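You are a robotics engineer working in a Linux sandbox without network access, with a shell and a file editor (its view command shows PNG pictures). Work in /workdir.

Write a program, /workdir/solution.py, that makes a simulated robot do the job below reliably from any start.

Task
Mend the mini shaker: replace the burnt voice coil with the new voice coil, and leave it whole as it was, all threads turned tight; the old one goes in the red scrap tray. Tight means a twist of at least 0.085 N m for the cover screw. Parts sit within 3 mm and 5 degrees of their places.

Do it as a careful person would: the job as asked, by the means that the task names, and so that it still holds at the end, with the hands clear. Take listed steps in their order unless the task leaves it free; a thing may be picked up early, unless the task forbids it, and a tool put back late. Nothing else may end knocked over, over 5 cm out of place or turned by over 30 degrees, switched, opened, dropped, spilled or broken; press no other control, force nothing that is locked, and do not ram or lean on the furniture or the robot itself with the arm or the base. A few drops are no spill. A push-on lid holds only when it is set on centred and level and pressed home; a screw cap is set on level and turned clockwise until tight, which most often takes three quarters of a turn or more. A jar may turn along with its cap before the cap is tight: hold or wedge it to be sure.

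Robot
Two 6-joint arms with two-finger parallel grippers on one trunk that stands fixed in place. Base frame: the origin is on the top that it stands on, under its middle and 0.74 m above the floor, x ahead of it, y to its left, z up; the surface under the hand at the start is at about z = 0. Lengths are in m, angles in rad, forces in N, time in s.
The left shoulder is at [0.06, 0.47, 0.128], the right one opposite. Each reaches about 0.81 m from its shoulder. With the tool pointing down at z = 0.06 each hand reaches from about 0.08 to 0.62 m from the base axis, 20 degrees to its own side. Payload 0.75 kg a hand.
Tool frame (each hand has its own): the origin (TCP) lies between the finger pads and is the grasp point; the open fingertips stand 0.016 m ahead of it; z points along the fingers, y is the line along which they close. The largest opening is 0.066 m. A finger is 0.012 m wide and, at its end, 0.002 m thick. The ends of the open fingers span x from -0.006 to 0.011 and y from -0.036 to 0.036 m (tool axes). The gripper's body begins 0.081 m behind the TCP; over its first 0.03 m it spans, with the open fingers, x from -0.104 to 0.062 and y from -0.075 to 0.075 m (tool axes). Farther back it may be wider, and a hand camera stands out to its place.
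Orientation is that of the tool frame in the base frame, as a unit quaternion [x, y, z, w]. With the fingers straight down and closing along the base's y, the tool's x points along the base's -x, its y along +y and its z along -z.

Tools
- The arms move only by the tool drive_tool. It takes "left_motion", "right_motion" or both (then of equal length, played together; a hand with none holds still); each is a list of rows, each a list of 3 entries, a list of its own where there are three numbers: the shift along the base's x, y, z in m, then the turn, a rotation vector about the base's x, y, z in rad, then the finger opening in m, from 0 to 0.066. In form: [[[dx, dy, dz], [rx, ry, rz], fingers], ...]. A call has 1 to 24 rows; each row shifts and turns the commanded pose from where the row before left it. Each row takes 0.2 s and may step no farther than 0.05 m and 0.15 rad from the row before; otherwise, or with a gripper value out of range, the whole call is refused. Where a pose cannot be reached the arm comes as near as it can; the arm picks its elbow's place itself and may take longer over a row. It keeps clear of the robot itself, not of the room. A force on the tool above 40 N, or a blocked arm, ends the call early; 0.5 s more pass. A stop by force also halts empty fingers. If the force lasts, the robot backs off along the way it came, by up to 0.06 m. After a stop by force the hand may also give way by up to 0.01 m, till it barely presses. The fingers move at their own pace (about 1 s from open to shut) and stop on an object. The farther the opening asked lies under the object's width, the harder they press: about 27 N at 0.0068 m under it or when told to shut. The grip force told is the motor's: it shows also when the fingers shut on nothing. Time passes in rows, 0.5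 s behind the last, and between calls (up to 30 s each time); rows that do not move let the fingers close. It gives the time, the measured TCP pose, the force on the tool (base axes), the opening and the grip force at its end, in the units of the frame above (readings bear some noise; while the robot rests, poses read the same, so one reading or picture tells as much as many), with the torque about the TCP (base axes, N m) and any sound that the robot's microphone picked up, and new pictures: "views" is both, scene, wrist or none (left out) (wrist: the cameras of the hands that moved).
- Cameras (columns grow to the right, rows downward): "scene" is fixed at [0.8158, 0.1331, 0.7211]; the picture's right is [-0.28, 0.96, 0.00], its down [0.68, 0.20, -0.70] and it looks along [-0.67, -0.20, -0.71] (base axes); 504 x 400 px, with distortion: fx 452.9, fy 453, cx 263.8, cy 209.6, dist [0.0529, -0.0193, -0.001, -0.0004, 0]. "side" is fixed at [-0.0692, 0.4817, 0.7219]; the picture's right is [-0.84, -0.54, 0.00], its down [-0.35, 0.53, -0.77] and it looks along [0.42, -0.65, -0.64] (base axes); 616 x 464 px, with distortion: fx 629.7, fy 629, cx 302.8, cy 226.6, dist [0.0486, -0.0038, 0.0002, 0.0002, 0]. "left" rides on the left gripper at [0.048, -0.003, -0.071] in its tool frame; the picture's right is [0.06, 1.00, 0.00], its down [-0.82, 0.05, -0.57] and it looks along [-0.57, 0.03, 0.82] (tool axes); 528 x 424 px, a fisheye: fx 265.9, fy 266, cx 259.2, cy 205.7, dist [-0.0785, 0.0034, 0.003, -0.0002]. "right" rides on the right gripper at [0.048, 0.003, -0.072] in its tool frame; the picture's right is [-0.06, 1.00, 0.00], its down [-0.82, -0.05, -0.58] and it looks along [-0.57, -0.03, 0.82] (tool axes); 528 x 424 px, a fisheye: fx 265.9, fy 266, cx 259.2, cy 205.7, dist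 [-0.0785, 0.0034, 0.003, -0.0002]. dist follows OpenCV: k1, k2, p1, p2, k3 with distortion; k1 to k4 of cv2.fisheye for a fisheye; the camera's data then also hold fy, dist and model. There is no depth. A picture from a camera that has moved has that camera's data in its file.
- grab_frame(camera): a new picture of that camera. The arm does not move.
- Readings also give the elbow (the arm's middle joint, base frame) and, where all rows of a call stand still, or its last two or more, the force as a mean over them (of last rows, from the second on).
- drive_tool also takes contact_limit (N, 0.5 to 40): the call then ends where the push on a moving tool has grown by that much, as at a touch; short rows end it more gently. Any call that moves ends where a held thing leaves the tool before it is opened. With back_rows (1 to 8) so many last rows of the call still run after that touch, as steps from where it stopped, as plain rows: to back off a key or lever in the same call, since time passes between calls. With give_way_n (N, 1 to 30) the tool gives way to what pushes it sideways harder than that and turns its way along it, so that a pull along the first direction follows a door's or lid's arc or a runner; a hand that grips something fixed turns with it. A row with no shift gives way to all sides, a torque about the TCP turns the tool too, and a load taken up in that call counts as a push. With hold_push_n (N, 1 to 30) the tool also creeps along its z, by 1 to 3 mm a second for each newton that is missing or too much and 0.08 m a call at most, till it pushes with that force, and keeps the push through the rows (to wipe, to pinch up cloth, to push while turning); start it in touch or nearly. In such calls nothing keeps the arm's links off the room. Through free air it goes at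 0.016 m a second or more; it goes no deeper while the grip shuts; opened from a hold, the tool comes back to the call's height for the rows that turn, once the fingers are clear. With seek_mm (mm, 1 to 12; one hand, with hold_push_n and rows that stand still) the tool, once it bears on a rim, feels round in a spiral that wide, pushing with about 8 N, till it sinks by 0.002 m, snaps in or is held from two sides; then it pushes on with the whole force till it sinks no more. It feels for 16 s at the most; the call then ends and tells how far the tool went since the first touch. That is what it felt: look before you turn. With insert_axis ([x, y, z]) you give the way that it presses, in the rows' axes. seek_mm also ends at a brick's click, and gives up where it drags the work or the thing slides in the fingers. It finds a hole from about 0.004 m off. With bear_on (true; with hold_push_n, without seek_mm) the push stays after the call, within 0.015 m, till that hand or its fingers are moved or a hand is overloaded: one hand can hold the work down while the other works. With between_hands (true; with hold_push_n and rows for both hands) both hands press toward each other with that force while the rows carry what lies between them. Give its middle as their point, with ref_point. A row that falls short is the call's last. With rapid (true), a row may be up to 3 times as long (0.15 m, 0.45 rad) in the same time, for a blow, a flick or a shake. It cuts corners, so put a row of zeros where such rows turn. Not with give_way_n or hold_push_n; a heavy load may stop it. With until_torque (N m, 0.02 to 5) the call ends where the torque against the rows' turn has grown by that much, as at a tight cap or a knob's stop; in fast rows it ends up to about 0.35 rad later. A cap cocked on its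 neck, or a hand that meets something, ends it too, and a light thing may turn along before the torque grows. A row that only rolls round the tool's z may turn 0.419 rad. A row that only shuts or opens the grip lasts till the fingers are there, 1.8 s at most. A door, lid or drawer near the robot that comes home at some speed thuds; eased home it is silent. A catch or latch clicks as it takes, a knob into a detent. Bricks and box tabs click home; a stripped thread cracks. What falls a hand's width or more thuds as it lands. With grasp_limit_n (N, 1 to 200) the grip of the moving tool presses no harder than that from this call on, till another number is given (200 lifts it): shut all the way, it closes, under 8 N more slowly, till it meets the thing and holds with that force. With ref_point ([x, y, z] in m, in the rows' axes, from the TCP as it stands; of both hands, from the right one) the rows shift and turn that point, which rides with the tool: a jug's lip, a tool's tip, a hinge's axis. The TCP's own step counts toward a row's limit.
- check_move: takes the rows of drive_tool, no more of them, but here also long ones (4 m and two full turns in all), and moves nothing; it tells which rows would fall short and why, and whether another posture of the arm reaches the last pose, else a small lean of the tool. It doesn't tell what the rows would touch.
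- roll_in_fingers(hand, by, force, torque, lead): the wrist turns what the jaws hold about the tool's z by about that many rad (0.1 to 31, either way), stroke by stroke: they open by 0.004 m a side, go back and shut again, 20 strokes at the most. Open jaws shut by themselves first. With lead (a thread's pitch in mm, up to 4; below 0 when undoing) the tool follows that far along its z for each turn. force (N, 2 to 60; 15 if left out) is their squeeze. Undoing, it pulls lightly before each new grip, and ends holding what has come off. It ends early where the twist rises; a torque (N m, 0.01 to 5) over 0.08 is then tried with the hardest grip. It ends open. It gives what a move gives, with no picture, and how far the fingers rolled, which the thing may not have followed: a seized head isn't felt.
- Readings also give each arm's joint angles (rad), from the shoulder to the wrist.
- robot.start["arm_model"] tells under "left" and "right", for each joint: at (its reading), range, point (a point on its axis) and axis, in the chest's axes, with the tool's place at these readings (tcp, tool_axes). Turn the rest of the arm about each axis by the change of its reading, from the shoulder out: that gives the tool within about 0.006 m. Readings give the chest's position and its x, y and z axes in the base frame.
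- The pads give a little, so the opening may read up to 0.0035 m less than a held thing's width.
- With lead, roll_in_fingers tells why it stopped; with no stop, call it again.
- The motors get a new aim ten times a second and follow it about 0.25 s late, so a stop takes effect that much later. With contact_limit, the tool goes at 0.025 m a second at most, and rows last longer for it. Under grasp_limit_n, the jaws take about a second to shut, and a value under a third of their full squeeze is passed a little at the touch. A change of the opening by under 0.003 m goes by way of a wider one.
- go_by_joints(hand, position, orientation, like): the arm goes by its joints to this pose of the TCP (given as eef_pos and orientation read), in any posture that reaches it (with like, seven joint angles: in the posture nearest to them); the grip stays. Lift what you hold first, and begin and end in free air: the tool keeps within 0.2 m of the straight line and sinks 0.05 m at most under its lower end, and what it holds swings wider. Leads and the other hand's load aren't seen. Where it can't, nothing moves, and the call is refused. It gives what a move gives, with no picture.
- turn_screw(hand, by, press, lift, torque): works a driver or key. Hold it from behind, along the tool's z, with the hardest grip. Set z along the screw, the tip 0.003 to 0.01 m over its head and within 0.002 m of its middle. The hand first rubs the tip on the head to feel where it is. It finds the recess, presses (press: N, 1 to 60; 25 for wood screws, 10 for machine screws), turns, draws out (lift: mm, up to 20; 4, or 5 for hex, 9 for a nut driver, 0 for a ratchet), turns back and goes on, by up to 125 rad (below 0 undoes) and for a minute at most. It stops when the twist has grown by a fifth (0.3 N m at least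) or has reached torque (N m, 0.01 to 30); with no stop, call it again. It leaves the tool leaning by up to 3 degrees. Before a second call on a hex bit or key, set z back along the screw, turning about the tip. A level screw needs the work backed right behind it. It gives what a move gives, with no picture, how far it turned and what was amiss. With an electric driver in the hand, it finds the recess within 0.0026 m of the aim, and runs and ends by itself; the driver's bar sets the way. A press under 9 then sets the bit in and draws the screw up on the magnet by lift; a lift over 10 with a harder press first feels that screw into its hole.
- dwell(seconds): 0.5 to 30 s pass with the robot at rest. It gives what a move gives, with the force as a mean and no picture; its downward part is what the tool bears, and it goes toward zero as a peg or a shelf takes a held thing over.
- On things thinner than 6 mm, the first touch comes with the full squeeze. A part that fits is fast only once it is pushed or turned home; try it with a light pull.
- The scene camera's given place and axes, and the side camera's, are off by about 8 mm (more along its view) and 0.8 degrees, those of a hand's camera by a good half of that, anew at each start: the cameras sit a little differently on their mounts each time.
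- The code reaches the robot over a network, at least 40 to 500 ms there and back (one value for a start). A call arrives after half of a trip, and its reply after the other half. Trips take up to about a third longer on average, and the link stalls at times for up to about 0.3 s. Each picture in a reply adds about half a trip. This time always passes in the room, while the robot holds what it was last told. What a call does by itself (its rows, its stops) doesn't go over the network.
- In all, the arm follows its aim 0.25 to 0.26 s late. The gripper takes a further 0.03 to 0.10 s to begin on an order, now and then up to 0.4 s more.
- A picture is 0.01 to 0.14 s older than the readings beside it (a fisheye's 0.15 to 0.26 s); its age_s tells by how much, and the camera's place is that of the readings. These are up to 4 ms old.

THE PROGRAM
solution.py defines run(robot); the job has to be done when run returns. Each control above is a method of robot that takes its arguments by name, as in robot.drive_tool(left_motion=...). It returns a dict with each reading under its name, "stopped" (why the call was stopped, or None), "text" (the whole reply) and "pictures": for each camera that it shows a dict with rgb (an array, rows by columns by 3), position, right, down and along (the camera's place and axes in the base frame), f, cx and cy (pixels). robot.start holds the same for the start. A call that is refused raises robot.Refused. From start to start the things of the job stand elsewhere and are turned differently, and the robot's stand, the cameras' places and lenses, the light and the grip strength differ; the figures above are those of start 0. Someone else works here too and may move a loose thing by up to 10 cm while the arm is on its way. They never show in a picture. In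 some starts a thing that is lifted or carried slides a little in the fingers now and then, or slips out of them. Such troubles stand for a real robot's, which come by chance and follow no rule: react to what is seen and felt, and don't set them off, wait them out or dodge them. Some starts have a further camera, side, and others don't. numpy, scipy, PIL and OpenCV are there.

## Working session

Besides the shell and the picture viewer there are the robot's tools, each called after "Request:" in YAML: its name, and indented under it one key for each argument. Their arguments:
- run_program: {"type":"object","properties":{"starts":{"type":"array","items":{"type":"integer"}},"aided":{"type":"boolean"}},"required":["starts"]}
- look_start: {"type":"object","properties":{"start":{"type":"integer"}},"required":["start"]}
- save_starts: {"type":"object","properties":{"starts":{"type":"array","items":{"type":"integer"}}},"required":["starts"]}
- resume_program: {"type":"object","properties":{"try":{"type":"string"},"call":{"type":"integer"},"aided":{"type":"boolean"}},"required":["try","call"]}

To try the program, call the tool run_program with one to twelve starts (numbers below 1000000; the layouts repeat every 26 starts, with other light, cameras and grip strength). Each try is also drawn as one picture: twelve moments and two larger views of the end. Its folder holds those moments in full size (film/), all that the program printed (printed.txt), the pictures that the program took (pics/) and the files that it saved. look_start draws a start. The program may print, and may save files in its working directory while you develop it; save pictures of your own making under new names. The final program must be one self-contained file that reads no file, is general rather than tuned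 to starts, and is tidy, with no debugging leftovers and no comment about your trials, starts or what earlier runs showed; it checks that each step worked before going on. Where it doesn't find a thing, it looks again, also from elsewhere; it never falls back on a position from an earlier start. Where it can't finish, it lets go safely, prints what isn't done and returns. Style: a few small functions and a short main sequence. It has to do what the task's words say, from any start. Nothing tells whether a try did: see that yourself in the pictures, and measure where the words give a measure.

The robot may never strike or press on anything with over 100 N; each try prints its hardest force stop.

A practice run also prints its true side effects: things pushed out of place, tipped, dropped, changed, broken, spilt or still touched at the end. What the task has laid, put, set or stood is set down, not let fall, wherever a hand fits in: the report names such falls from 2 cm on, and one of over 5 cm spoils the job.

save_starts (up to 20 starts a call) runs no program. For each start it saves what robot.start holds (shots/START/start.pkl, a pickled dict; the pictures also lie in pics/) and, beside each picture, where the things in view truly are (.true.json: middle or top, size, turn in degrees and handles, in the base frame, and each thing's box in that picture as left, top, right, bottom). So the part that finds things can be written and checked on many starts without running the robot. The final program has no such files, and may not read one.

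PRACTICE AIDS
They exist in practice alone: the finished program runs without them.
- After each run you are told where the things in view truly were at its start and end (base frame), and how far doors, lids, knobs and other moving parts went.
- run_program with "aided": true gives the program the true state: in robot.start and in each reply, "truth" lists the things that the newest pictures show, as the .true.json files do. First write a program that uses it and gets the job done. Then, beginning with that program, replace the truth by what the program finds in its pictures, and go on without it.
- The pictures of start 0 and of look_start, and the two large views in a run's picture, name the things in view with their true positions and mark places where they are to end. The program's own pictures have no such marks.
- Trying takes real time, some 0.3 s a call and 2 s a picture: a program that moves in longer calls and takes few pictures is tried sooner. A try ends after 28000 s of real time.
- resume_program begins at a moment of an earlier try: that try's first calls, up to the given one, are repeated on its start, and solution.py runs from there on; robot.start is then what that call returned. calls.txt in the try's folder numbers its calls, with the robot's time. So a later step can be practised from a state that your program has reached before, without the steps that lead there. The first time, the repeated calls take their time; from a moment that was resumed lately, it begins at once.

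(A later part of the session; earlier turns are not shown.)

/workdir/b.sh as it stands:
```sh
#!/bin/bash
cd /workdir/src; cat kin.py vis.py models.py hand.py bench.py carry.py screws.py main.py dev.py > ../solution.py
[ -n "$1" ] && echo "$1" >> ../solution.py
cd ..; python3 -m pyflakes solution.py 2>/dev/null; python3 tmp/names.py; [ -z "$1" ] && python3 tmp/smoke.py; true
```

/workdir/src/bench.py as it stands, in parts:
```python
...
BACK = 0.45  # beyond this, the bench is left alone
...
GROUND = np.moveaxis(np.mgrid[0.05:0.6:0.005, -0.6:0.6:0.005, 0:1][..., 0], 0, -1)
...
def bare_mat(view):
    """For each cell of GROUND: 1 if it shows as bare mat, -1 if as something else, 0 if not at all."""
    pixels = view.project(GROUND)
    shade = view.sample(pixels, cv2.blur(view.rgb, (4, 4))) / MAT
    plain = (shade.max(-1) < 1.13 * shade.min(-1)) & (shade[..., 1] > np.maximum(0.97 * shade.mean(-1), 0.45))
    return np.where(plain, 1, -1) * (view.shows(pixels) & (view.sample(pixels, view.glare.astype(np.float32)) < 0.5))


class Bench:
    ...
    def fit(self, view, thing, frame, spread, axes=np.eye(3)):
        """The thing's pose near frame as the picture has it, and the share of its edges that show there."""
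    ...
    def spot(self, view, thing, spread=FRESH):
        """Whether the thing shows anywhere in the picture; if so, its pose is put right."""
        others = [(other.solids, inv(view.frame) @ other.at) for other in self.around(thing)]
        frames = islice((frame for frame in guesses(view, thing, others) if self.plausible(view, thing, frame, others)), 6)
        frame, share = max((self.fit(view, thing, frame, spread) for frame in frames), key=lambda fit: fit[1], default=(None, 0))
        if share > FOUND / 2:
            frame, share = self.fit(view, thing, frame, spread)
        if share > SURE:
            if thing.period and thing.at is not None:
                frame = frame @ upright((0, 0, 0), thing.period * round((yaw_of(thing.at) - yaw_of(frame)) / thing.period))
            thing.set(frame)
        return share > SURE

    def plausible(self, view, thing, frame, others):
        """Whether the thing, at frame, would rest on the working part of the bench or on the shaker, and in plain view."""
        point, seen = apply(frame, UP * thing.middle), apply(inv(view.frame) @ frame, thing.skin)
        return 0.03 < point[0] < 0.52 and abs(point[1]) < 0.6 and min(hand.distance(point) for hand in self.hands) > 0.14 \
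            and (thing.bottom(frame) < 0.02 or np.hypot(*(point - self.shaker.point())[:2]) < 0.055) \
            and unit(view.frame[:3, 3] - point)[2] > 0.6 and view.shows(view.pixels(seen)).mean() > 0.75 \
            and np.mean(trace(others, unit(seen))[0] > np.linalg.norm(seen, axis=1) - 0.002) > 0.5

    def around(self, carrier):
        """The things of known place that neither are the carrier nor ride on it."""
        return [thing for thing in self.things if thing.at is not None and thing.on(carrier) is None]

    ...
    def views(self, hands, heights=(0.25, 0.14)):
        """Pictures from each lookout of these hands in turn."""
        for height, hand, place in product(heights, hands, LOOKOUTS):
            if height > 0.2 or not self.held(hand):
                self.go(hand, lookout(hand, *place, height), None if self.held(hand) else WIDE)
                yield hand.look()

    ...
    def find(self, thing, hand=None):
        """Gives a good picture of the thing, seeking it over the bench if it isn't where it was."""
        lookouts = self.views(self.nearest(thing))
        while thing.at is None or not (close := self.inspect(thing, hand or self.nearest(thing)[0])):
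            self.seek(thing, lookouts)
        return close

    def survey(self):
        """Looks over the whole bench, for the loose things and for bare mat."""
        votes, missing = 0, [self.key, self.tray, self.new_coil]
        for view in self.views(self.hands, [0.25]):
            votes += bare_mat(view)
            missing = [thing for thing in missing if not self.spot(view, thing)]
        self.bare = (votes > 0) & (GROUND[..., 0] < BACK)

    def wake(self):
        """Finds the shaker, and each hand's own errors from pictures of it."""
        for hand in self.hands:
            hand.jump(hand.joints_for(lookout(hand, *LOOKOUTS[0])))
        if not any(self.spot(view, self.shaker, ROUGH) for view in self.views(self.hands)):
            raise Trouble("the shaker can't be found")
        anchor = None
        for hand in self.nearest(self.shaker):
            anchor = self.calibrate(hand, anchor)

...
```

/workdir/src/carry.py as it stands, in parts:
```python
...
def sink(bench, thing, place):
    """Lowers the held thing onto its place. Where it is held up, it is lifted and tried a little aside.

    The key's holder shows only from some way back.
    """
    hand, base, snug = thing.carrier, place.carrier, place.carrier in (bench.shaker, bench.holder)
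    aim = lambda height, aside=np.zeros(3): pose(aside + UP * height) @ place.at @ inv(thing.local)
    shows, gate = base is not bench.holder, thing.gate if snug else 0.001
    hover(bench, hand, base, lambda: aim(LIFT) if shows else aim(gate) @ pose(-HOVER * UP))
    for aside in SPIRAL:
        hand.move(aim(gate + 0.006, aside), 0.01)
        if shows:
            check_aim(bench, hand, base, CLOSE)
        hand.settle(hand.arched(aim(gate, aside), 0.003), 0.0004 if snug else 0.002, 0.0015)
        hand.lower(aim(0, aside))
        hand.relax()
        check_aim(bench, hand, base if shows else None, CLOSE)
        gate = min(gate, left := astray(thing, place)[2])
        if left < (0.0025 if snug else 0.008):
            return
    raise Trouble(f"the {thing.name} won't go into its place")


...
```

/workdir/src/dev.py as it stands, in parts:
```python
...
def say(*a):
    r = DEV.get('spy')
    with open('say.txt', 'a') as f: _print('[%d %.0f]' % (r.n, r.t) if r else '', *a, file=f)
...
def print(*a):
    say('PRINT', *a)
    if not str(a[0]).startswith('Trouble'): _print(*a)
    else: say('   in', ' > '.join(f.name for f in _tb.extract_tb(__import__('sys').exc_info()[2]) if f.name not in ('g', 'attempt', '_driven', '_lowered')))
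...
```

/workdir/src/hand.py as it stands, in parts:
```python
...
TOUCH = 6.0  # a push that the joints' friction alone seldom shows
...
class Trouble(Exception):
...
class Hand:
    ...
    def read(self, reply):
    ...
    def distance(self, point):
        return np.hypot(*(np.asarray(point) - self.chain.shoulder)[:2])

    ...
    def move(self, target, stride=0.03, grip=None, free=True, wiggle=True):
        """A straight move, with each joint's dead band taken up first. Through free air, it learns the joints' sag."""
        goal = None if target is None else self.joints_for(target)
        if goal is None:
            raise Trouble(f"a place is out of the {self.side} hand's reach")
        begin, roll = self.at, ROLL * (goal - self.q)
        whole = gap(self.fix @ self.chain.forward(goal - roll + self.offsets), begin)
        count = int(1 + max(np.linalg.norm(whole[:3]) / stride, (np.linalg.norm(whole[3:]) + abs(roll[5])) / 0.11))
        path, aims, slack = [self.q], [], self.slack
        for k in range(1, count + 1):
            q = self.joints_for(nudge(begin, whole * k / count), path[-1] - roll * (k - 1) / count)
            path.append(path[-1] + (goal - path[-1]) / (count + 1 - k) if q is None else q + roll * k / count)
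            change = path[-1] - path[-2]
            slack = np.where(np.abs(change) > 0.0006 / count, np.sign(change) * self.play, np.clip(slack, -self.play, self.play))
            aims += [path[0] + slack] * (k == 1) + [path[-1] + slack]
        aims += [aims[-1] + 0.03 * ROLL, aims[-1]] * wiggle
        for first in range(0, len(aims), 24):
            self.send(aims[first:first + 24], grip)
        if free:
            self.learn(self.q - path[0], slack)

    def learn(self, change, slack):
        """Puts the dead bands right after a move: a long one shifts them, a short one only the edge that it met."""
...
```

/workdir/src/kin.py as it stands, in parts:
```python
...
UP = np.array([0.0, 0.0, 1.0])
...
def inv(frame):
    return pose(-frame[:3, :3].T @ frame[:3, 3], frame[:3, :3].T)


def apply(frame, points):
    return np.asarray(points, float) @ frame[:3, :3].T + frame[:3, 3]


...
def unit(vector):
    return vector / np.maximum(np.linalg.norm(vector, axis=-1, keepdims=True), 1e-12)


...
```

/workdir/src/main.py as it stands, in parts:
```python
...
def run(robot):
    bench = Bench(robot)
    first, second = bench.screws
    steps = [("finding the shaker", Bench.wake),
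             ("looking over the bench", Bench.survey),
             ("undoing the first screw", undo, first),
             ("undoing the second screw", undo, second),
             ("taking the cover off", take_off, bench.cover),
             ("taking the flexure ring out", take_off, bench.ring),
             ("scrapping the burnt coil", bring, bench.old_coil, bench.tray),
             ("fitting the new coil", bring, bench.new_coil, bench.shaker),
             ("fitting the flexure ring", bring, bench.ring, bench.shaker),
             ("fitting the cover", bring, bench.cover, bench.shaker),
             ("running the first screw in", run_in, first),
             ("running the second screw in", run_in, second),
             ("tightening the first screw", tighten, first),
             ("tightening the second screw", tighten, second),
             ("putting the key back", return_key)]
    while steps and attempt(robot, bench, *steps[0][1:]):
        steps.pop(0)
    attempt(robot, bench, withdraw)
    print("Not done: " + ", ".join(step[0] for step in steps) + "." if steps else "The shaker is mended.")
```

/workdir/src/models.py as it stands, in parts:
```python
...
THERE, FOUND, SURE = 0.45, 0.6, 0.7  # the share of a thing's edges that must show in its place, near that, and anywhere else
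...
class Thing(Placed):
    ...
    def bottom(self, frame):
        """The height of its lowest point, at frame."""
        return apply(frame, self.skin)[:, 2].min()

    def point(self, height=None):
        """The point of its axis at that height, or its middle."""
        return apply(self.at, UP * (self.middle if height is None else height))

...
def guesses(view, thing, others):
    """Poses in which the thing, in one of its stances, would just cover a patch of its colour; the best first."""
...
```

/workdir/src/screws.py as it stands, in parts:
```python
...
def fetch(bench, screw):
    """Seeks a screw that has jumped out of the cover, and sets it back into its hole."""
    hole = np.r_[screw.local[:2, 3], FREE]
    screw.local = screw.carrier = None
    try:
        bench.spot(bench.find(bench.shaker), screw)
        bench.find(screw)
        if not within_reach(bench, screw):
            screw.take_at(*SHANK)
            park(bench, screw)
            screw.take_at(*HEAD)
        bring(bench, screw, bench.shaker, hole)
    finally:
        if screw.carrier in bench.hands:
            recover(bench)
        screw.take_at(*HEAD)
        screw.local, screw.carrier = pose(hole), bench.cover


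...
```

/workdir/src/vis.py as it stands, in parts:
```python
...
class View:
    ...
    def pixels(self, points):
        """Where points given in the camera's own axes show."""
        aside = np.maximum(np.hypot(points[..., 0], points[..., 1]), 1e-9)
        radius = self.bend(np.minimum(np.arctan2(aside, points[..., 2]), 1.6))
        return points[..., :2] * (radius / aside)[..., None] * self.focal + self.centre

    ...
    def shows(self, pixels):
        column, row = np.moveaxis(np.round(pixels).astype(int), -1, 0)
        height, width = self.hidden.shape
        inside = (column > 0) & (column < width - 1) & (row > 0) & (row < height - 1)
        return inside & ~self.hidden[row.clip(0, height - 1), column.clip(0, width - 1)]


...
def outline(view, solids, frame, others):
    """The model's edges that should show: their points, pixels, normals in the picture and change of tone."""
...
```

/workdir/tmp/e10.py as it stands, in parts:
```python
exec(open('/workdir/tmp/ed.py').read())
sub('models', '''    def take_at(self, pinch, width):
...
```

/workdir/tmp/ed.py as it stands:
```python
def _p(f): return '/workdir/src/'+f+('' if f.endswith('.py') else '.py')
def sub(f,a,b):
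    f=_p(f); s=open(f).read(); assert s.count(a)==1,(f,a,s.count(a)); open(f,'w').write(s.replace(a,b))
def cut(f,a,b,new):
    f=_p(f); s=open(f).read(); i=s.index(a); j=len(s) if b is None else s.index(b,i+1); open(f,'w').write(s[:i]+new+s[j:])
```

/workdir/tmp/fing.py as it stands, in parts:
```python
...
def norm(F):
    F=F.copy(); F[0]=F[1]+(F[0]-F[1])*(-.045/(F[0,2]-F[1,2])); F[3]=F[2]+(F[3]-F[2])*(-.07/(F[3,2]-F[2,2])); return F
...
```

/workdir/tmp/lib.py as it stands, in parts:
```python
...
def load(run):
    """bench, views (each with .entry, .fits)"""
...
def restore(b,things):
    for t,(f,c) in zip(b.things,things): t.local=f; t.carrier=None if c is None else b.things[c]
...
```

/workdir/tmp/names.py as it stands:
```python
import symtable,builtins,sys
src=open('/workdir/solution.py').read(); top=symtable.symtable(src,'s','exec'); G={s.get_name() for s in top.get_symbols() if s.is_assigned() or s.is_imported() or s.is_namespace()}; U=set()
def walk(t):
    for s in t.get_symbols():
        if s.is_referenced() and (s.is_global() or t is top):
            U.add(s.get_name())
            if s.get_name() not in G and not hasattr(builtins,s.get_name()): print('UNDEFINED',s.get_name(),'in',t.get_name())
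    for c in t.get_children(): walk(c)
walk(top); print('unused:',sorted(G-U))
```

Request:
resume_program:
  try: "045_start74"
  call: 491

```text
start 74: the program ran to its end; ended at 2110 s after 611 calls; force stops 0; side effects: none; picture: runs/048_start74/film.png
truly, at the start (base frame, m): mini shaker body middle [0.216, -0.008, 0.038], turned -49.0 degrees; new voice coil middle [0.171, -0.324, 0.031], turned -127.0 degrees; flexure ring middle [0.216, -0.008, 0.072], turned -49.0 degrees; shaker cover middle [0.216, -0.008, 0.079], turned -49.0 degrees; cover screw middle [0.187, 0.025, 0.07], turned -49.0 degrees; cover screw middle [0.245, -0.041, 0.07], turned -49.0 degrees; burnt voice coil middle [0.216, -0.008, 0.074], turned -49.0 degrees; red scrap tray top [0.361, 0.217, 0.004], turned -81.0 degrees; red scrap tray middle [0.361, 0.217, 0.015], turned -81.0 degrees; shaker leaflet middle [0.56, -0.092, 0.133], turned -91.0 degrees; t-handle hex key middle [0.352, -0.364, 0.059], turned -13.0 degrees; blue shop towel middle [0.3, 0.438, 0.016], its own corners [[0.311, 0.476, 0.001], [0.379, 0.433, 0.019], [0.353, 0.453, 0.019], [0.179, 0.484, 0.001]], 29% lying open; red shop towel middle [0.57, 0.306, 0.023], its own corners [[0.642, 0.294, 0.011], [0.627, 0.224, 0.001], [0.598, 0.249, 0.02], [0.526, 0.405, 0.001]], 21% lying open; spares board middle [0.342, -0.32, 0.02], turned -103.0 degrees; orange t-shirt middle [0.571, -0.427, 0.03], its own corners (two of the hem, then the upper outer ends) [[0.539, -0.438, 0.009], [0.564, -0.445, 0.001], [0.629, -0.513, 0.001], [0.544, -0.327, 0.002]], the middle of its top edge [0.614, -0.41, 0.002], 22% lying open
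truly, at the end (base frame, m): mini shaker body middle [0.216, -0.008, 0.038], turned -49.0 degrees; new voice coil middle [0.217, -0.008, 0.074], turned -105.0 degrees; shaker cover middle [0.217, -0.007, 0.079], turned -49.0 degrees; cover screw middle [0.284, -0.148, 0.004], turned -91.0 degrees; cover screw middle [0.296, -0.153, 0.004], turned -60.0 degrees; burnt voice coil middle [0.362, 0.212, 0.035], turned -19.0 degrees; red scrap tray top [0.361, 0.217, 0.004], turned -81.0 degrees; t-handle hex key middle [0.352, -0.364, 0.059], turned -13.0 degrees; blue shop towel middle [0.3, 0.438, 0.016], its own corners [[0.311, 0.476, 0.001], [0.379, 0.433, 0.019], [0.353, 0.453, 0.019], [0.179, 0.484, 0.001]], 29% lying open; spares board middle [0.342, -0.32, 0.02], turned -103.0 degrees; red plug middle [0.169, -0.572, 0.007], turned 90.0 degrees; yellow plug middle [0.169, -0.596, 0.007], turned 90.0 degrees; green plug middle [0.169, -0.62, 0.007], turned 90.0 degrees; red scrap tray middle [0.361, 0.217, 0.015], turned -81.0 degrees; blue plug middle [0.169, -0.64, 0.007], turned -90.0 degrees; white plug middle [0.169, -0.668, 0.007], turned 90.0 degrees
Not done: running the first screw in, running the second screw in, tightening the first screw, tightening the second screw, putting the key back.
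```

```bash
cd /workdir; cut -c1-140 runs/048_start74/say.txt | grep -vE "fit cover screw 0\.[0-6]|fit shaker|recover|sits" | awk '!/fit cover screw/ || !s[$1]++' | head -48; grep -A1 PRINT runs/048_start74/say.txt | cut -c1-130 | grep -v "^--" | tail -14
```

```text
[0 0] STEP 10 run_in
[16 827]   fit cover screw 0.99 at [231.9 -32.7  79.1] yaw 172 tilt 81.7 moved [ 1.5 -0.3 -0.   0.1  0.2  7.4]
[18 831]   fit cover screw 0.91 at [231.9 -32.6  79. ] yaw 173 tilt 81.1 moved [0.1 0.1 0.  0.  0.3 0. ]
[18 831] plan cover screw -> ('right', array([0., 0.]), 'to', array([331., -99.,  -6.]), 'yaw 54')
[20 834]   fit cover screw 0.91 at [232.1 -32.5  79.1] yaw 173 tilt 80.9 moved [0.1 0.1 0.  0.  0.2 0.1]
[23 839]   fit cover screw 0.90 at [231.8 -32.6  79.1] yaw 173 tilt 81.0 moved [-0.3 -0.1 -0.  -0.  -0.  -0.1]
[37 859] lowered from [0.  0.6 4. ] miss [ 1.1 -0.3 -0.4] F 8
[42 866]   fit cover screw 1.00 at [232.2 -32.2 131.5] yaw 172 tilt 80.6 moved [ 0.   0.1 -0.3  0.   0.3 -0.4]
[42 866] pick cover screw -> None
[47 874]   fit cover screw 0.73 at [ 290.8 -153.1   12.5] yaw -126 tilt 81.5 moved [ 0.3  0.2 -1.1 -0.5  0.4  0.2]
[55 887] lowered from [1.8 2.1 7.5] miss [1.6 3.4 7.9] F 31
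[57 888] sink cover screw -> None
[60 892] PRINT Trouble: the cover screw doesn't sit right.
[60 892]    in run_in > fetch > park > <genexpr> > transfer > put
[106 993]   fit cover screw 0.71 at [203.2 -46.   79.1] yaw 178 tilt 81.8 moved [ 0.2 -0.  -0.  -0.   0.  -0.1]
[117 1017] plan cover screw -> ('left', array([0. , 0.7]), 'to', array([189.,  27.,   6.]), 'yaw -119')
[127 1040]   fit cover screw 0.71 at [208.4 -43.3  79.1] yaw 175 tilt 81.6 moved [ 3.4  0.9  0.   0.  -0.   1.2]
[131 1050] PRINT Trouble: the cover screw has been moved.
[131 1050]    in run_in > fetch > bring > transfer > pick
[178 1151]   fit cover screw 0.72 at [229.3 -45.8  79.1] yaw -1 tilt 82.0 moved [-5.2 -0.4  0.   0.   0.1 -0.6]
[194 1182] PRINT Trouble: the cover screw can't be found.
[194 1182]    in run_in > fetch > find > seek
[237 1277]   fit cover screw 0.71 at [203.2 -46.   79.1] yaw 178 tilt 81.9 moved [ 4.1 -2.  -0.  -0.   0.1 -1.6]
[248 1302] plan cover screw -> ('left', array([0. , 0.7]), 'to', array([189.,  27.,   6.]), 'yaw -119')
[305 1428] PRINT Trouble: the cover screw can't be found.
[305 1428]    in run_in > fetch > bring > transfer > find > seek
[348 1521]   fit cover screw 0.72 at [203.3 -46.   79.1] yaw 179 tilt 81.8 moved [ 3.1 -1.7 -0.  -0.   0.1 -1.4]
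[351 1527]   fit cover screw 0.70 at [205.7 -44.6  79.1] yaw 176 tilt 81.8 moved [ 2.4  1.3 -0.  -0.   0.  -2. ]
[353 1529] plan cover screw -> ('left', array([0. , 0.7]), 'to', array([189.,  27.,   6.]), 'yaw -119')
[363 1553]   fit cover screw 0.75 at [208.9 -42.8  79.1] yaw 175 tilt 81.7 moved [ 3.9  0.3 -0.  -0.   0.1 -0.5]
[367 1563] PRINT Trouble: the cover screw has been moved.
[367 1563]    in run_in > fetch > bring > transfer > pick
[400 1636]   fit cover screw 0.70 at [194.2  33.7  79.1] yaw 44 tilt 81.9 moved [ 1.3  8.  -0.   0.  -0.  -0.7]
[420 1686]   fit cover screw 0.71 at [203.2 -46.   79.1] yaw 179 tilt 81.9 moved [ 4.  -2.1 -0.  -0.   0.  -0.8]
[423 1690]   fit cover screw 0.79 at [229.2 -45.2  79.1] yaw 1 tilt 82.0 moved [-5.6  0.2  0.  -0.   0.1  1.1]
[427 1698] plan cover screw -> ('left', array([0. , 0.3]), 'to', array([189.,  27.,   6.]), 'yaw -119')
[432 1710]   fit cover screw 0.79 at [226.  -42.9  79.1] yaw 4 tilt 82.2 moved [-2.3  1.9  0.  -0.   0.1  0.1]
[435 1717] PRINT Trouble: the cover screw has been moved.
[435 1717]    in run_in > fetch > bring > transfer > pick
[478 1815]   fit cover screw 0.87 at [202.8 -46.   79.1] yaw 178 tilt 81.8 moved [ 4.7 -1.8 -0.  -0.   0.1 -1.9]
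[489 1843]   fit cover screw 0.76 at [229.1 -45.4  79.1] yaw 0 tilt 82.0 moved [-5.2 -0.1  0.  -0.   0.1  0.2]
[493 1850] plan cover screw -> ('left', array([0. , 0.3]), 'to', array([189.,  27.,   6.]), 'yaw -119')
[501 1869] PRINT Trouble: the cover screw has been moved.
[501 1869]    in run_in > fetch > bring > transfer > pick
[545 1967]   fit cover screw 0.74 at [203.2 -45.8  79.1] yaw 178 tilt 81.8 moved [ 3.5 -1.9 -0.  -0.   0.1 -1.8]
[549 1974] plan cover screw -> ('left', array([0. , 0.7]), 'to', array([189.,  27.,   6.]), 'yaw -119')
[554 1985]   fit cover screw 1.00 at [242.6 -61.7   4.1] yaw -150 tilt 81.9 moved [-4.9  6.4 -0.  -0.   0.  -0.4]
[591 2069]   fit cover screw 0.79 at [229.5 -45.5  79.1] yaw -0 tilt 82.1 moved [-3.9 -0.2  0.  -0.   0.1 -0.2]
[194 1182] PRINT Trouble: the cover screw can't be found.
[194 1182]    in run_in > fetch > find > seek
[305 1428] PRINT Trouble: the cover screw can't be found.
[305 1428]    in run_in > fetch > bring > transfer > find > seek
[367 1563] PRINT Trouble: the cover screw has been moved.
[367 1563]    in run_in > fetch > bring > transfer > pick
[435 1717] PRINT Trouble: the cover screw has been moved.
[435 1717]    in run_in > fetch > bring > transfer > pick
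[501 1869] PRINT Trouble: the cover screw has been moved.
[501 1869]    in run_in > fetch > bring > transfer > pick
[607 2102] PRINT Trouble: the cover screw can't be found.
[607 2102]    in run_in > fetch > bring > transfer > find > seek
[611 2110] PRINT Not done: running the first screw in, running the second screw in, tightening the first screw, tightening the sec
[611 2110] END cpu 249
```

```bash
cd /workdir && python - <<'EOF'
import pickle,numpy as np
L=pickle.load(open('runs/048_start74/log.pkl','rb'))
for e in L:
    if e['name']=='drive_tool' and (46<=e['n']<=56 or 24<=e['n']<=38): print(e['n'],e['who'][:2],(e['at'][:3,3]*1e3).round(1),e['reply'][e['side']+'_contact_force'],(e['slack']*1e3).round())
EOF
```

```text
24 ['move', 'pick'] [239.8 -35.5  92.8] [-4.8, -11.0, -2.2] [-2. 10.  1.  0. -2.  0.]
25 ['move', 'settle'] [241.  -32.9  96.3] [2.3, 7.6, -1.6] [ -1. -12.   8.  -0.  -3.   0.]
26 ['trim', 'settle'] [241.3 -32.3  96.5] [-1.2, -2.8, -3.3] [ 0.  1.  0.  1.  6. -4.]
27 ['trim', 'settle'] [240.5 -33.5  96.8] [1.0, 1.6, -1.8] [ 0.  0.  1. -0. -1. -3.]
28 ['move', 'settle'] [239.8 -34.4  94.9] [-0.9, -5.6, -2.5] [ 3.  0.  4. -4. -3.  0.]
29 ['trim', 'settle'] [240.8 -32.4  95.4] [2.3, 5.0, -0.8] [-0.  1.  1. -0.  4.  8.]
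30 ['trim', 'settle'] [240.4 -33.1  95.5] [2.2, 5.6, -0.9] [ 1.  0. -0. -3.  1. -2.]
31 ['lower', 'pick'] [240.4 -34.   95. ] [-1.1, 0.2, 1.7] [-0. 15. -0.  2. -3. -4.]
32 ['lower', 'pick'] [240.8 -34.   92.8] [-2.4, -8.6, -0.1] [ 1. 15.  0.  1. -2.  1.]
33 ['lower', 'pick'] [241.1 -34.2  91.5] [-3.0, -6.7, 0.5] [ 1. 16.  0.  2. -2. -2.]
34 ['lower', 'pick'] [241.4 -34.2  91.1] [-2.5, -6.3, 2.1] [ 2. 19.  0.  2. -2. -2.]
35 ['lower', 'pick'] [241.4 -34.1  91.1] [-4.7, -10.3, 5.1] [ 1. 23.  2.  5. -3. -7.]
36 ['lower', 'pick'] [241.5 -34.1  91. ] [-2.6, -9.0, 5.3] [ 1. 26.  4.  5. -6. -4.]
37 ['lower', 'pick'] [241.5 -34.   91.1] [-3.9, -10.2, 8.0] [ 1. 28.  7.  5. -9. -9.]
38 ['relax', 'pick'] [241.5 -33.9  91.2] [3.1, 6.6, 0.8] [-0. -1.  3.  0. -3.  4.]
46 ['move', 'sink'] [ 296.2 -145.6   25.6] [-2.8, -3.6, 7.5] [-2. 16.  8. -2. -4. -1.]
48 ['move', 'settle'] [ 296.3 -145.7   25.8] [2.9, 3.3, 1.0] [-1. -4.  6. -5. -2. 10.]
49 ['move', 'settle'] [ 296.1 -145.3   25.4] [-0.7, -1.8, 15.1] [-0. 20.  6.  1.  2. -3.]
50 ['move', 'settle'] [ 296.4 -145.2   25.2] [-3.1, -3.3, 22.6] [-3. 25.  5.  3.  3. -9.]
51 ['move', 'settle'] [ 296.5 -145.2   25.2] [-2.8, -2.9, 26.7] [-2. 28.  9. -2. -2. -0.]
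52 ['move', 'settle'] [ 296.8 -145.    25. ] [-4.6, -3.4, 32.0] [-3. 30. 11. -0. -0. -2.]
53 ['move', 'settle'] [ 296.7 -145.    24.7] [-4.4, -4.2, 34.6] [-3. 30. 13. -0. -0. -0.]
54 ['move', 'settle'] [ 297.2 -145.4   24.7] [-3.8, -5.4, 34.9] [ -3.  30.  14.   4.   0. -11.]
55 ['lower', 'sink'] [ 297.  -144.2   25. ] [-7.3, -8.8, 31.8] [-0. 26.  4. -5. -3.  8.]
56 ['relax', 'sink'] [ 297.  -143.9   25.3] [-0.7, -0.3, 20.4] [-1.  0.  0.  0. -0.  7.]
```

```bash
cd /workdir && python - <<'EOF'
import pickle,numpy as np,glob,collections
F=collections.defaultdict(list)
for f in sorted(glob.glob('runs/045_*/log.pkl')):
    for e in pickle.load(open(f,'rb')):
        if e['name']=='drive_tool' and 'who' in e and e['who'][0]=='move':
            w=[x for x in e['who'] if x not in('move',)]; F[tuple(w[:2])].append(e['reply'][e['side']+'_contact_force'][2])
for k,v in sorted(F.items(),key=lambda kv:-max(kv[1]))[:14]:
    v=np.array(v); print(k,len(v),np.percentile(v,[50,99,100]).round(1),(v>10).sum(),(v>14).sum())
EOF
```

```text
('lower', 'sink') 511 [ 2.6 12.5 14.5] 18 1
('lower', 'set_down') 7 [ 6.3 13.3 13.4] 2 0
('lower', 'feel_tip') 74 [ 5.6 11.9 12.8] 7 0
('settle', 'stroke') 337 [-0.3  5.4 11.2] 1 0
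('lower', 'tighten') 7 [ 2.5 10.4 10.8] 1 0
('swing_key', 'swing_key') 410 [ 0.4  8.  10.5] 1 0
('go', 'calibrate') 144 [-0.   6.7  8. ] 0 0
('go', 'views') 154 [-3.8  5.6  6.3] 0 0
('go', 'rest') 129 [1.4 5.8 5.9] 0 0
('go', 'tighten') 117 [-4.5  4.8  5.6] 0 0
('go', 'hover') 382 [-0.9  4.8  5.4] 0 0
('pick', 'take_key') 36 [-5.2  5.2  5.4] 0 0
('feel_tip', 'tighten') 80 [0.2 4.6 5.2] 0 0
('go', 'pick') 153 [1.4 4.8 5.1] 0 0
```

```bash
cd /workdir && cat > tmp/e11.py <<'EOF'
exec(open('/workdir/tmp/ed.py').read())
sub('hand', '''        if free:
            self.learn(self.q - path[0], slack)
''', '''        if free and self.push > 2 * TOUCH:
            raise Trouble(f"the {self.side} hand has met something")
        if free:
            self.learn(self.q - path[0], slack)
''')
cut('bench', "        frames = islice(", "        if share > SURE:", '''        plausible = lambda frame: self.plausible(view, thing, frame, others)
        fits = (self.fit(view, thing, frame, spread) for frame in islice(filter(plausible, guesses(view, thing, others)), 6))
        frame, share = max((fit for fit in fits if plausible(fit[0])), key=lambda fit: fit[1], default=(None, 0))
        if share > FOUND / 2:
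            frame, share = self.fit(view, thing, frame, spread)
''')
cut('bench', "        point, seen = apply(frame, UP * thing.middle), apply(inv(view.frame) @ frame, thing.skin)", "    def around(", '''        point, seen = apply(frame, UP * thing.middle), inv(view.frame) @ frame
        edges = lambda others: len(outline(view, thing.solids, seen, others)[0])
        return 0.03 < point[0] < 0.52 and abs(point[1]) < 0.6 and min(hand.distance(point) for hand in self.hands) > 0.14 \\
            and (thing.bottom(frame) < 0.02 or thing is self.key or np.hypot(*(point - self.shaker.point())[:2]) < 0.037) \\
            and unit(view.frame[:3, 3] - point)[2] > 0.6 and view.shows(view.pixels(apply(seen, thing.skin))).mean() > 0.75 \\
            and edges(others) > 0.6 * edges([])

''')
cut('bench', "    def survey(", "    def wake(", '''    def survey(self, *missing):
        """Looks over the whole bench, for these things and for bare mat."""
        votes = 0
        for view in self.views(self.hands, [0.25]):
            votes += bare_mat(view)
            missing = [thing for thing in missing if not self.spot(view, thing)]
        self.bare = (votes > 0) & (GROUND[..., 0] < BACK)

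''')
sub('main', '''Bench.survey),''', '''Bench.survey, bench.key, bench.tray, bench.new_coil),''')
sub('screws', '''        bench.spot(bench.find(bench.shaker), screw)
''', '''        bench.survey(screw)
        bench.spot(bench.find(bench.shaker), screw)
''')
EOF
python tmp/e11.py; cat > tmp/s3.py <<'EOF'
exec(open('/workdir/tmp/lib.py').read())
import time
b,V=load('048_start74'); T=np.array([[288,-148],[296,-153]])
t0=time.process_time(); n=0
for v in V[::1]:
    if v.n<491+62 or v.n>491+310: continue
    restore(b,v.entry['things']); s=b.screws[0]; s.local=s.carrier=None; n+=1
    if b.spot(v,s): print(v.n-491,(s.point()*1e3).round(),end='; ')
print(n,'views',(time.process_time()-t0)/n)
EOF
python tmp/s3.py
```

```text
94 views 1.2898626496808512
```

```bash
cd /workdir && cat > tmp/s3.py <<'EOF'
exec(open('/workdir/tmp/lib.py').read())
import time
b,V=load('047_start74')
t0=time.process_time(); n=0
for v in V[:45]:
    restore(b,v.entry['things']); s=b.screws[0]; was=s.at is not None and s.carrier is None and (s.point()*1e3).round(); s.local=s.carrier=None; n+=1
    print(v.n-491,(s.point()*1e3).round() if b.spot(v,s) else '-',end='; ')
print(n,'views',(time.process_time()-t0)/n)
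EOF
python tmp/s3.py; cat > tmp/s4.py <<'EOF'
exec(open('/workdir/tmp/lib.py').read())
import time
# survey regression: how many of the lookouts show each thing
for r in sys.argv[1:]:
    b,V=load(r); L=[l for l in open(f'/workdir/runs/{r}/say.txt') if 'KEPT' in l]; n1,n2=(int(l.split()[-1]) for l in L[:2])
    st=[v for v in V if v.n>n2][0].entry['things']; out=r; t0=time.process_time()
    for i in (0,4,5,6):
        row=''
        for v in V:
            if not n1<v.n<=n2: continue
            restore(b,st); t=b.things[i]; p=t.point(); 
            if i: t.local=None
            row+=('Y' if np.linalg.norm(t.point()-p)<.012 else 'X') if b.spot(v,t) else '.'
        out+=' %s %s'%(t.name.split()[-1],row)
    print(out,'%.0f s'%(time.process_time()-t0))
EOF
(python tmp/s4.py 045_start6{4,5,6,7,8,9} 041_start54 041_start55 & python tmp/s4.py 045_start7{0,1,2,4,5,6} 041_start58 041_start52; wait)
```

```text
4 [ 285. -146.    4.]; 9 -; 16 [ 288. -148.    4.]; 19 [ 287. -147.    4.]; 21 [ 287. -147.    4.]; 25 [ 287. -147.    4.]; 37 -; 41 -; 43 -; 50 -; 53 [377. -54.   4.]; 55 [375. -55.  12.]; 59 [232. -32.  79.]; 61 [375. -54.   4.]; 65 -; 71 [232. -32.  79.]; 76 -; 83 -; 85 [453. -92.   4.]; 88 [453. -90.   4.]; 90 -; 94 -; 106 -; 110 -; 112 -; 120 -; 123 [376. -51.   4.]; 127 [376. -50.   4.]; 130 [231. -32.  79.]; 132 [375. -51.   4.]; 135 [375. -49.   4.]; 146 -; 151 -; 173 [232. -32.  79.]; 178 -; 185 -; 187 [232. -33.  79.]; 189 -; 195 [232. -32.  79.]; 200 -; 207 -; 209 [151. 142.   4.]; 212 [151. 143.   4.]; 215 [232. -32.  79.]; 217 [151. 143.   4.]; 45 views 1.1418717103777778
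045_start64 shaker ..Y...YY.. coil ..YYY..... tray .Y...YYYY. key Y.YYY..... 34 s
045_start65 shaker .Y....Y... coil ..YYY..YYY tray .....Y.YYY key ..YYY..... 39 s
045_start66 shaker ..YY..YY.. coil .YYYY.YYY. tray ..Y....YXX key Y.YYY..... 40 s
045_start67 shaker .YYYY..YY. coil Y..YY..... tray ...Y..YYYX key ...YY..... 40 s
045_start68 shaker ......Y... coil YYY...Y... tray ..Y...YYYY key Y..YY..... 31 s
045_start69 shaker YYYY...YY. coil Y..YY..... tray ..YY..YYYY key Y...Y..... 32 s
041_start54 shaker .YYY...YY. coil YYYY...... tray ..Y....YXX key ...YY..... 33 s
041_start55 shaker .YY....Y.. coil .YYYY..... tray .YY..YY... key Y.YYY..... 41 s
045_start70 shaker ..YYY...Y. coil .YYY.YYY.. tray ...Y..YYYY key ...YY..... 39 s
045_start71 shaker .YYYY..YY. coil .YY..YYY.. tray ..YY..YYYY key ..YYY..... 42 s
045_start72 shaker Y.Y....... coil YYYY...... tray ..YY..YYYY key ..YYY..... 41 s
045_start74 shaker .Y....Y... coil YYY....... tray ..Y...YYYY key ..YYY..... 35 s
045_start75 shaker ..YY...YY. coil .YYYY..YY. tray ..Y....YXX key Y..YY..... 34 s
045_start76 shaker ..YY...YY. coil YYY...Y... tray ..Y...YYYY key ..YYY..... 30 s
041_start58 shaker .Y.YY...Y. coil YYYY...... tray .YYY...YY. key Y.YYY..... 32 s
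041_start52 shaker YYY...YY.. coil .YYYY..YY. tray ..YY..YYYX key Y..YY..... 42 s
```

```bash
cd /workdir && ./b.sh "last(11); TRIES = 3; run = resume('045_start74', 10)" >/dev/null
```

```text
(no output)
```

Request:
resume_program:
  try: "045_start74"
  call: 491

```text
start 74: the program ran to its end; ended at 1690 s after 532 calls; force stops 0; side effects: none; picture: runs/049_start74/film.png
truly, at the start (base frame, m): mini shaker body middle [0.216, -0.008, 0.038], turned -49.0 degrees; new voice coil middle [0.171, -0.324, 0.031], turned -127.0 degrees; flexure ring middle [0.216, -0.008, 0.072], turned -49.0 degrees; shaker cover middle [0.216, -0.008, 0.079], turned -49.0 degrees; cover screw middle [0.187, 0.025, 0.07], turned -49.0 degrees; cover screw middle [0.245, -0.041, 0.07], turned -49.0 degrees; burnt voice coil middle [0.216, -0.008, 0.074], turned -49.0 degrees; red scrap tray top [0.361, 0.217, 0.004], turned -81.0 degrees; red scrap tray middle [0.361, 0.217, 0.015], turned -81.0 degrees; shaker leaflet middle [0.56, -0.092, 0.133], turned -91.0 degrees; t-handle hex key middle [0.352, -0.364, 0.059], turned -13.0 degrees; blue shop towel middle [0.3, 0.438, 0.016], its own corners [[0.311, 0.476, 0.001], [0.379, 0.433, 0.019], [0.353, 0.453, 0.019], [0.179, 0.484, 0.001]], 29% lying open; red shop towel middle [0.57, 0.306, 0.023], its own corners [[0.642, 0.294, 0.011], [0.627, 0.224, 0.001], [0.598, 0.249, 0.02], [0.526, 0.405, 0.001]], 21% lying open; spares board middle [0.342, -0.32, 0.02], turned -103.0 degrees; orange t-shirt middle [0.571, -0.427, 0.03], its own corners (two of the hem, then the upper outer ends) [[0.539, -0.438, 0.009], [0.564, -0.445, 0.001], [0.629, -0.513, 0.001], [0.544, -0.327, 0.002]],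 the middle of its top edge [0.614, -0.41, 0.002], 22% lying open
truly, at the end (base frame, m): mini shaker body middle [0.216, -0.013, 0.038], turned -53.0 degrees; new voice coil middle [0.216, -0.014, 0.074], turned -110.0 degrees; shaker cover middle [0.216, -0.014, 0.079], turned -53.0 degrees; cover screw middle [0.242, -0.048, 0.071], turned 55.0 degrees; cover screw middle [0.189, 0.022, 0.07], turned -60.0 degrees; burnt voice coil middle [0.362, 0.212, 0.035], turned -19.0 degrees; red scrap tray top [0.361, 0.217, 0.004], turned -81.0 degrees; t-handle hex key middle [0.352, -0.364, 0.059], turned -13.0 degrees; blue shop towel middle [0.3, 0.438, 0.016], its own corners [[0.311, 0.476, 0.001], [0.379, 0.433, 0.019], [0.353, 0.453, 0.019], [0.179, 0.484, 0.001]], 29% lying open; red plug middle [0.169, -0.572, 0.007], turned 90.0 degrees; spares board middle [0.342, -0.32, 0.02], turned -103.0 degrees; yellow plug middle [0.169, -0.596, 0.007], turned 90.0 degrees; green plug middle [0.169, -0.62, 0.007], turned 90.0 degrees; blue plug middle [0.169, -0.64, 0.007], turned -90.0 degrees; red scrap tray middle [0.361, 0.217, 0.015], turned -81.0 degrees; white plug middle [0.169, -0.668, 0.007], turned 90.0 degrees
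The shaker is mended.
```

```bash
cd /workdir; cut -c1-140 runs/049_start74/say.txt | grep -E "STEP|PRINT|   in|plan|lowered|sink|sits|gauge|STOPPED|SOUND|END" | head -70; grep "fit shaker" runs/049_start74/say.txt | awk '{k=int($7)"_"int($8)"_"$11; if(k!=p) print; p=k}' | cut -c1-80 | tail -14
```

```text
[0 0] STEP 10 run_in
[40 867] plan cover screw -> ('right', array([0., 0.]), 'to', array([393., -51.,  -6.]), 'yaw 52')
[55 891] lowered from [-0.1  0.   3.2] miss [ 1.1  0.  -0.4] F 7
[73 918] lowered from [0.4 0.7 4.7] miss [ 0.4  0.9 -0.6] F 9
[75 919] sink cover screw -> None
[78 923] sits cover screw -> True
[82 928] sits cover screw -> False
[82 928] plan cover screw -> ('right', array([ 0. , -0.3]), 'to', array([ 341., -116.,   -6.]), 'yaw -119')
[94 950] lowered from [0.2 0.5 4.6] miss [0.5 0.9 0.9] F 8
[117 995] lowered from [ 0.7  1.2 25.5] miss [ 0.1  0.1 10.4] F 11
[119 999] PRINT Trouble: a place is out of the right hand's reach.
[119 999]    in run_in > fetch > bring > lay_out > transfer > put > sink > hover > go > move
[165 1083] sits cover screw -> False
[165 1083] plan cover screw -> ('right', array([0., 0.]), 'to', array([422.,  -6.,  -6.]), 'yaw 16')
[176 1104] lowered from [0.9 1.2 3.7] miss [ 0.9  2.1 -0.4] F 6
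[195 1131] lowered from [0.3 0.6 4.8] miss [0.9 1.4 1.5] F 6
[197 1132] sink cover screw -> None
[200 1136] sits cover screw -> True
[204 1142] sits cover screw -> False
[204 1142] plan cover screw -> ('left', array([0. , 0.3]), 'to', array([189.,  27.,   6.]), 'yaw -119')
[225 1180] lowered from [ 1.1 -2.7  4.3] miss [ 0.8 -2.2 -1.5] F 7
[246 1211] lowered from [-0.  -0.  13.2] miss [0.2 0.8 3.2] F 7
[258 1226] lowered from [ 0.1 -0.3  6.6] miss [-0.3 -0.   3. ] F 6
[272 1243] lowered from [-0.1 -0.5  5.9] miss [-0.2 -0.1  2.8] F 7
[284 1258] lowered from [-0.2  0.   4.7] miss [-0.1  0.1  1.8] F 7
[286 1258] sink cover screw -> None
[289 1263] sits cover screw -> True
[289 1263] PRINT Trouble: a cover screw isn't in its hole.
[289 1263]    in run_in > spin > gauge
[301 1282] gauge cover screw -> 0.006624629434804891
[314 1303] gauge cover screw -> 0.00584119749048476
[321 1316] gauge cover screw -> 0.00499655344454504
[327 1328] gauge cover screw -> 0.004091845206300045
[335 1341] gauge cover screw -> 0.003198855914455477
[344 1356] gauge cover screw -> 0.0020330428107371915
[353 1372] gauge cover screw -> 0.0013949560810158316
[360 1384] gauge cover screw -> 0.0007622668762672364
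[368 1398] gauge cover screw -> 0.0005060278771383737
[376 1414] STEP 11 run_in
[418 1492] sits cover screw -> False
[418 1492] plan cover screw -> ('right', array([0. , 0.7]), 'to', array([247., -39.,   6.]), 'yaw 156')
[435 1522] lowered from [0.8 0.8 3. ] miss [ 0.4  0.5 -0. ] F 7
[456 1558] lowered from [ 0.4  0.2 10.9] miss [ 0.8 -0.2  2. ] F 7
[458 1558] sink cover screw -> None
[461 1562] sits cover screw -> True
[461 1562] PRINT Trouble: a cover screw isn't in its hole.
[461 1562]    in run_in > spin > gauge
[471 1579] gauge cover screw -> 0.005149253716320322
[480 1594] gauge cover screw -> 0.004419318749732874
[488 1608] gauge cover screw -> 0.0037090943067934626
[495 1620] gauge cover screw -> 0.0027959151368580366
[504 1636] gauge cover screw -> 0.0018683338484078676
[511 1648] gauge cover screw -> 0.0009620055076577313
[519 1661] gauge cover screw -> 0.00023251761045404193
[527 1677] STEP 15 withdraw
[532 1689] PRINT The shaker is mended.
[532 1689] END cpu 49
[160 1075]   fit shaker 0.94 at [218.4  -5.8  38. ] yaw 132 tilt 0.2 moved [ 0.2
[207 1151]   fit shaker 0.97 at [218.4  -5.6  37.9] yaw 132 tilt 0.3 moved [-0.1
[286 1258]   fit shaker 0.90 at [216.5  -6.1  37.4] yaw 132 tilt 0.7 moved [-0. 
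[289 1263]   fit shaker 0.94 at [216.4  -5.7  37.6] yaw 132 tilt 0.9 moved [-0.1
[296 1276]   fit shaker 0.97 at [217.7  -6.1  38.1] yaw 132 tilt 0.4 moved [ 1.4
[381 1429]   fit shaker 0.93 at [218.1  -6.4  38. ] yaw 133 tilt 0.4 moved [ 0.7
[386 1435]   fit shaker 0.92 at [217.4  -6.4  38.4] yaw 133 tilt 0.4 moved [-0.6
[421 1496]   fit shaker 0.95 at [217.7  -6.4  38. ] yaw 133 tilt 0.4 moved [-0.1
[445 1542]   fit shaker 0.91 at [217.6  -6.5  38.3] yaw 133 tilt 0.4 moved [-0.1
[447 1544]   fit shaker 0.94 at [218.   -6.3  38.1] yaw 132 tilt 0.4 moved [ 0.3
[471 1579]   fit shaker 0.96 at [217.8  -6.1  38.3] yaw 133 tilt 0.5 moved [0.1 
[480 1594]   fit shaker 0.99 at [217.7  -7.2  38.3] yaw 132 tilt 0.5 moved [-0.1
[488 1608]   fit shaker 0.99 at [217.7  -8.1  38.2] yaw 131 tilt 0.4 moved [ 0. 
[504 1636]   fit shaker 0.99 at [217.3  -9.1  38.5] yaw 130 tilt 0.5 moved [-0.3
```

```bash
cd /workdir && python - <<'EOF'
import pickle,numpy as np,glob,re
for f in sorted(glob.glob('runs/0[34][0-9]_*/log.pkl')):
    try: L=pickle.load(open(f,'rb'))
    except Exception: continue
    D=[e for e in L if e['name']=='drive_tool' and 'side' in e]; w={}; lifts=0
    for e in D:
        s=e['side']; W=e['reply'][s+'_gripper_width']; g=e['args'][s+'_motion'][-1][2]
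        if g==0 and w.get(s,(0,1))[1]==0 and w[s][0]>.004 and W<.002 and 'roll' not in e.get('who',[]): print(f.split('/')[1],e['n'],'t',e['reply']['time'],'w %.1f'%(w[s][0]*1e3),e.get('who',[])[:4],'z %.3f->%.3f'%(w[s][2],e['at'][2,3]),(e['reply']['stopped'] or '')[:50])
        w[s]=(W,g,e['at'][2,3])
EOF
ls runs | grep -E "^0(3[0-9]|4[0-5])" | wc -l
```

```text
039_start30 699 t 1044.8 w 15.0 ['move', 'tighten', 'attempt', 'attempt'] z 0.194->0.205 stopped in row 6 (right hand): the held thing left
041_start53 467 t 691.8 w 23.2 ['move', 'go', 'hover', 'sink'] z 0.152->0.149 stopped in row 3 (right hand): the held thing left
042_start60 1207 t 1943.6 w 14.7 ['move', 'go', 'hover', 'sight_key'] z 0.249->0.249 stopped in row 1 (right hand): the held thing left
73
```

```bash
cd /workdir && grep -l "held thing left" runs/0*/say.txt | while read f; do echo $f $(grep -c "STOPPED.*held thing left" $f) $(grep -m1 "STOPPED.*held thing left" $f | cut -c1-14); done; cat tmp/slides.py | head -20; python tmp/slides.py 2>&1 | tail -30 | cut -c1-170
```

```text
runs/030_start0/say.txt 2 [129 239] STOP
runs/030_start4/say.txt 1 [550 755] STOP
runs/037_start21/say.txt 1 [578 930] STOP
runs/039_start30/say.txt 2 [452 665] STOP
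runs/039_start37/say.txt 6 [624 1176] STO
runs/039_start47/say.txt 2 [725 1122] STO
runs/041_start53/say.txt 2 [70 124] STOPP
runs/041_start56/say.txt 1 [549 953] STOP
runs/041_start59/say.txt 3 [555 955] STOP
runs/041_start73/say.txt 3 [657 1026] STO
runs/042_start60/say.txt 1 [1207 1944] ST
runs/045_start64/say.txt 1 [535 859] STOP
runs/045_start65/say.txt 1 [546 835] STOP
runs/045_start66/say.txt 1 [523 846] STOP
runs/045_start67/say.txt 1 [617 934] STOP
runs/045_start68/say.txt 1 [740 1139] STO
runs/045_start69/say.txt 2 [526 836] STOP
runs/045_start70/say.txt 2 [566 854] STOP
runs/045_start72/say.txt 1 [639 968] STOP
runs/045_start76/say.txt 2 [163 274] STOP
exec(open('/workdir/tmp/lib.py').read())
b=Bench(_R)
for d in sorted(sum((glob.glob(f'/workdir/runs/{r}_start*') for r in sys.argv[1:]),[])):
    if not os.path.exists(d+'/log.pkl'): continue
    L=pickle.load(open(d+'/log.pkl','rb')); out=[]; n=0
    for e in L:
        if e['name']=='fit' and e.get('axes') and e['share']>.6:
            t=b.things[e['thing']]; m=pose(UP*t.pinch); g=gap(e['after']@m,e['before']@m); n+=1
            if np.linalg.norm(g[:3])>.003 or np.linalg.norm(g[3:])>.07: out.append('%d %s %s'%(e['n'],t.name[-5:],mm(g).round().astype(int).tolist()))
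    print(d[-11:],n,out)
```

```bash
cd /workdir && python - <<'EOF'
import pickle,numpy as np,glob,re
names='shaker cover ring old new tray key holder s0 s1'.split()
for f in sorted(glob.glob('runs/0[34][0-9]_*/log.pkl')):
    try: L=pickle.load(open(f,'rb'))
    except Exception: continue
    D=[e for e in L if e['name']=='drive_tool' and 'side' in e]; w={}
    for e in D:
        s=e['side']; W=e['reply'][s+'_gripper_width']; g=e['args'][s+'_motion'][-1][2]; who=e.get('who',[])
        st=e['reply']['stopped'] or ''
        if 'roll' not in who and 'open_to' not in who and ('held thing' in st or g==0 and w.get(s,(0,1))[1]==0 and w[s][0]>.004 and W<w[s][0]-.004): print(f.split('/')[1],e['n'],'t',e['reply']['time'],'w %.1f->%.1f'%(w[s][0]*1e3,W*1e3),who[:4],'z %.3f->%.3f'%(w[s][2],e['at'][2,3]),st[:18])
        w[s]=(W,g,e['at'][2,3])
EOF
```

```text
039_start30 699 t 1044.8 w 15.0->0.0 ['move', 'tighten', 'attempt', 'attempt'] z 0.194->0.205 stopped in row 6 (
041_start53 70 t 123.6 w 0.0->0.0 ['relax', 'recover', 'attempt', 'attempt'] z 0.097->0.098 stopped in row 1 (
041_start53 466 t 690.7 w 35.3->23.2 ['move', 'go', 'hover', 'sink'] z 0.078->0.152 
041_start53 467 t 691.8 w 23.2->0.0 ['move', 'go', 'hover', 'sink'] z 0.152->0.149 stopped in row 3 (
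042_start60 1207 t 1943.6 w 14.7->0.0 ['move', 'go', 'hover', 'sight_key'] z 0.249->0.249 stopped in row 1 (
045_start74 441 t 719.7 w 35.3->5.3 ['move', 'pick', 'transfer', 'bring'] z 0.046->0.081 
```

```bash
cd /workdir && cat > tmp/e12.py <<'EOF'
exec(open('/workdir/tmp/ed.py').read())
sub('carry', "        if left < (0.0025 if snug else 0.008):", "        if left < (0.008 if not snug else 0.005 if thing in bench.screws else 0.0025):")
EOF
python tmp/e12.py; ./b.sh | head -1; mkdir -p old4; cp src/*.py old4/
```

```text
unused: ['DOWEL_Y', 'last', 'omit', 'resume', 'truth']
Exception ignored on flushing sys.stdout:
BrokenPipeError: [Errno 32] Broken pipe
```

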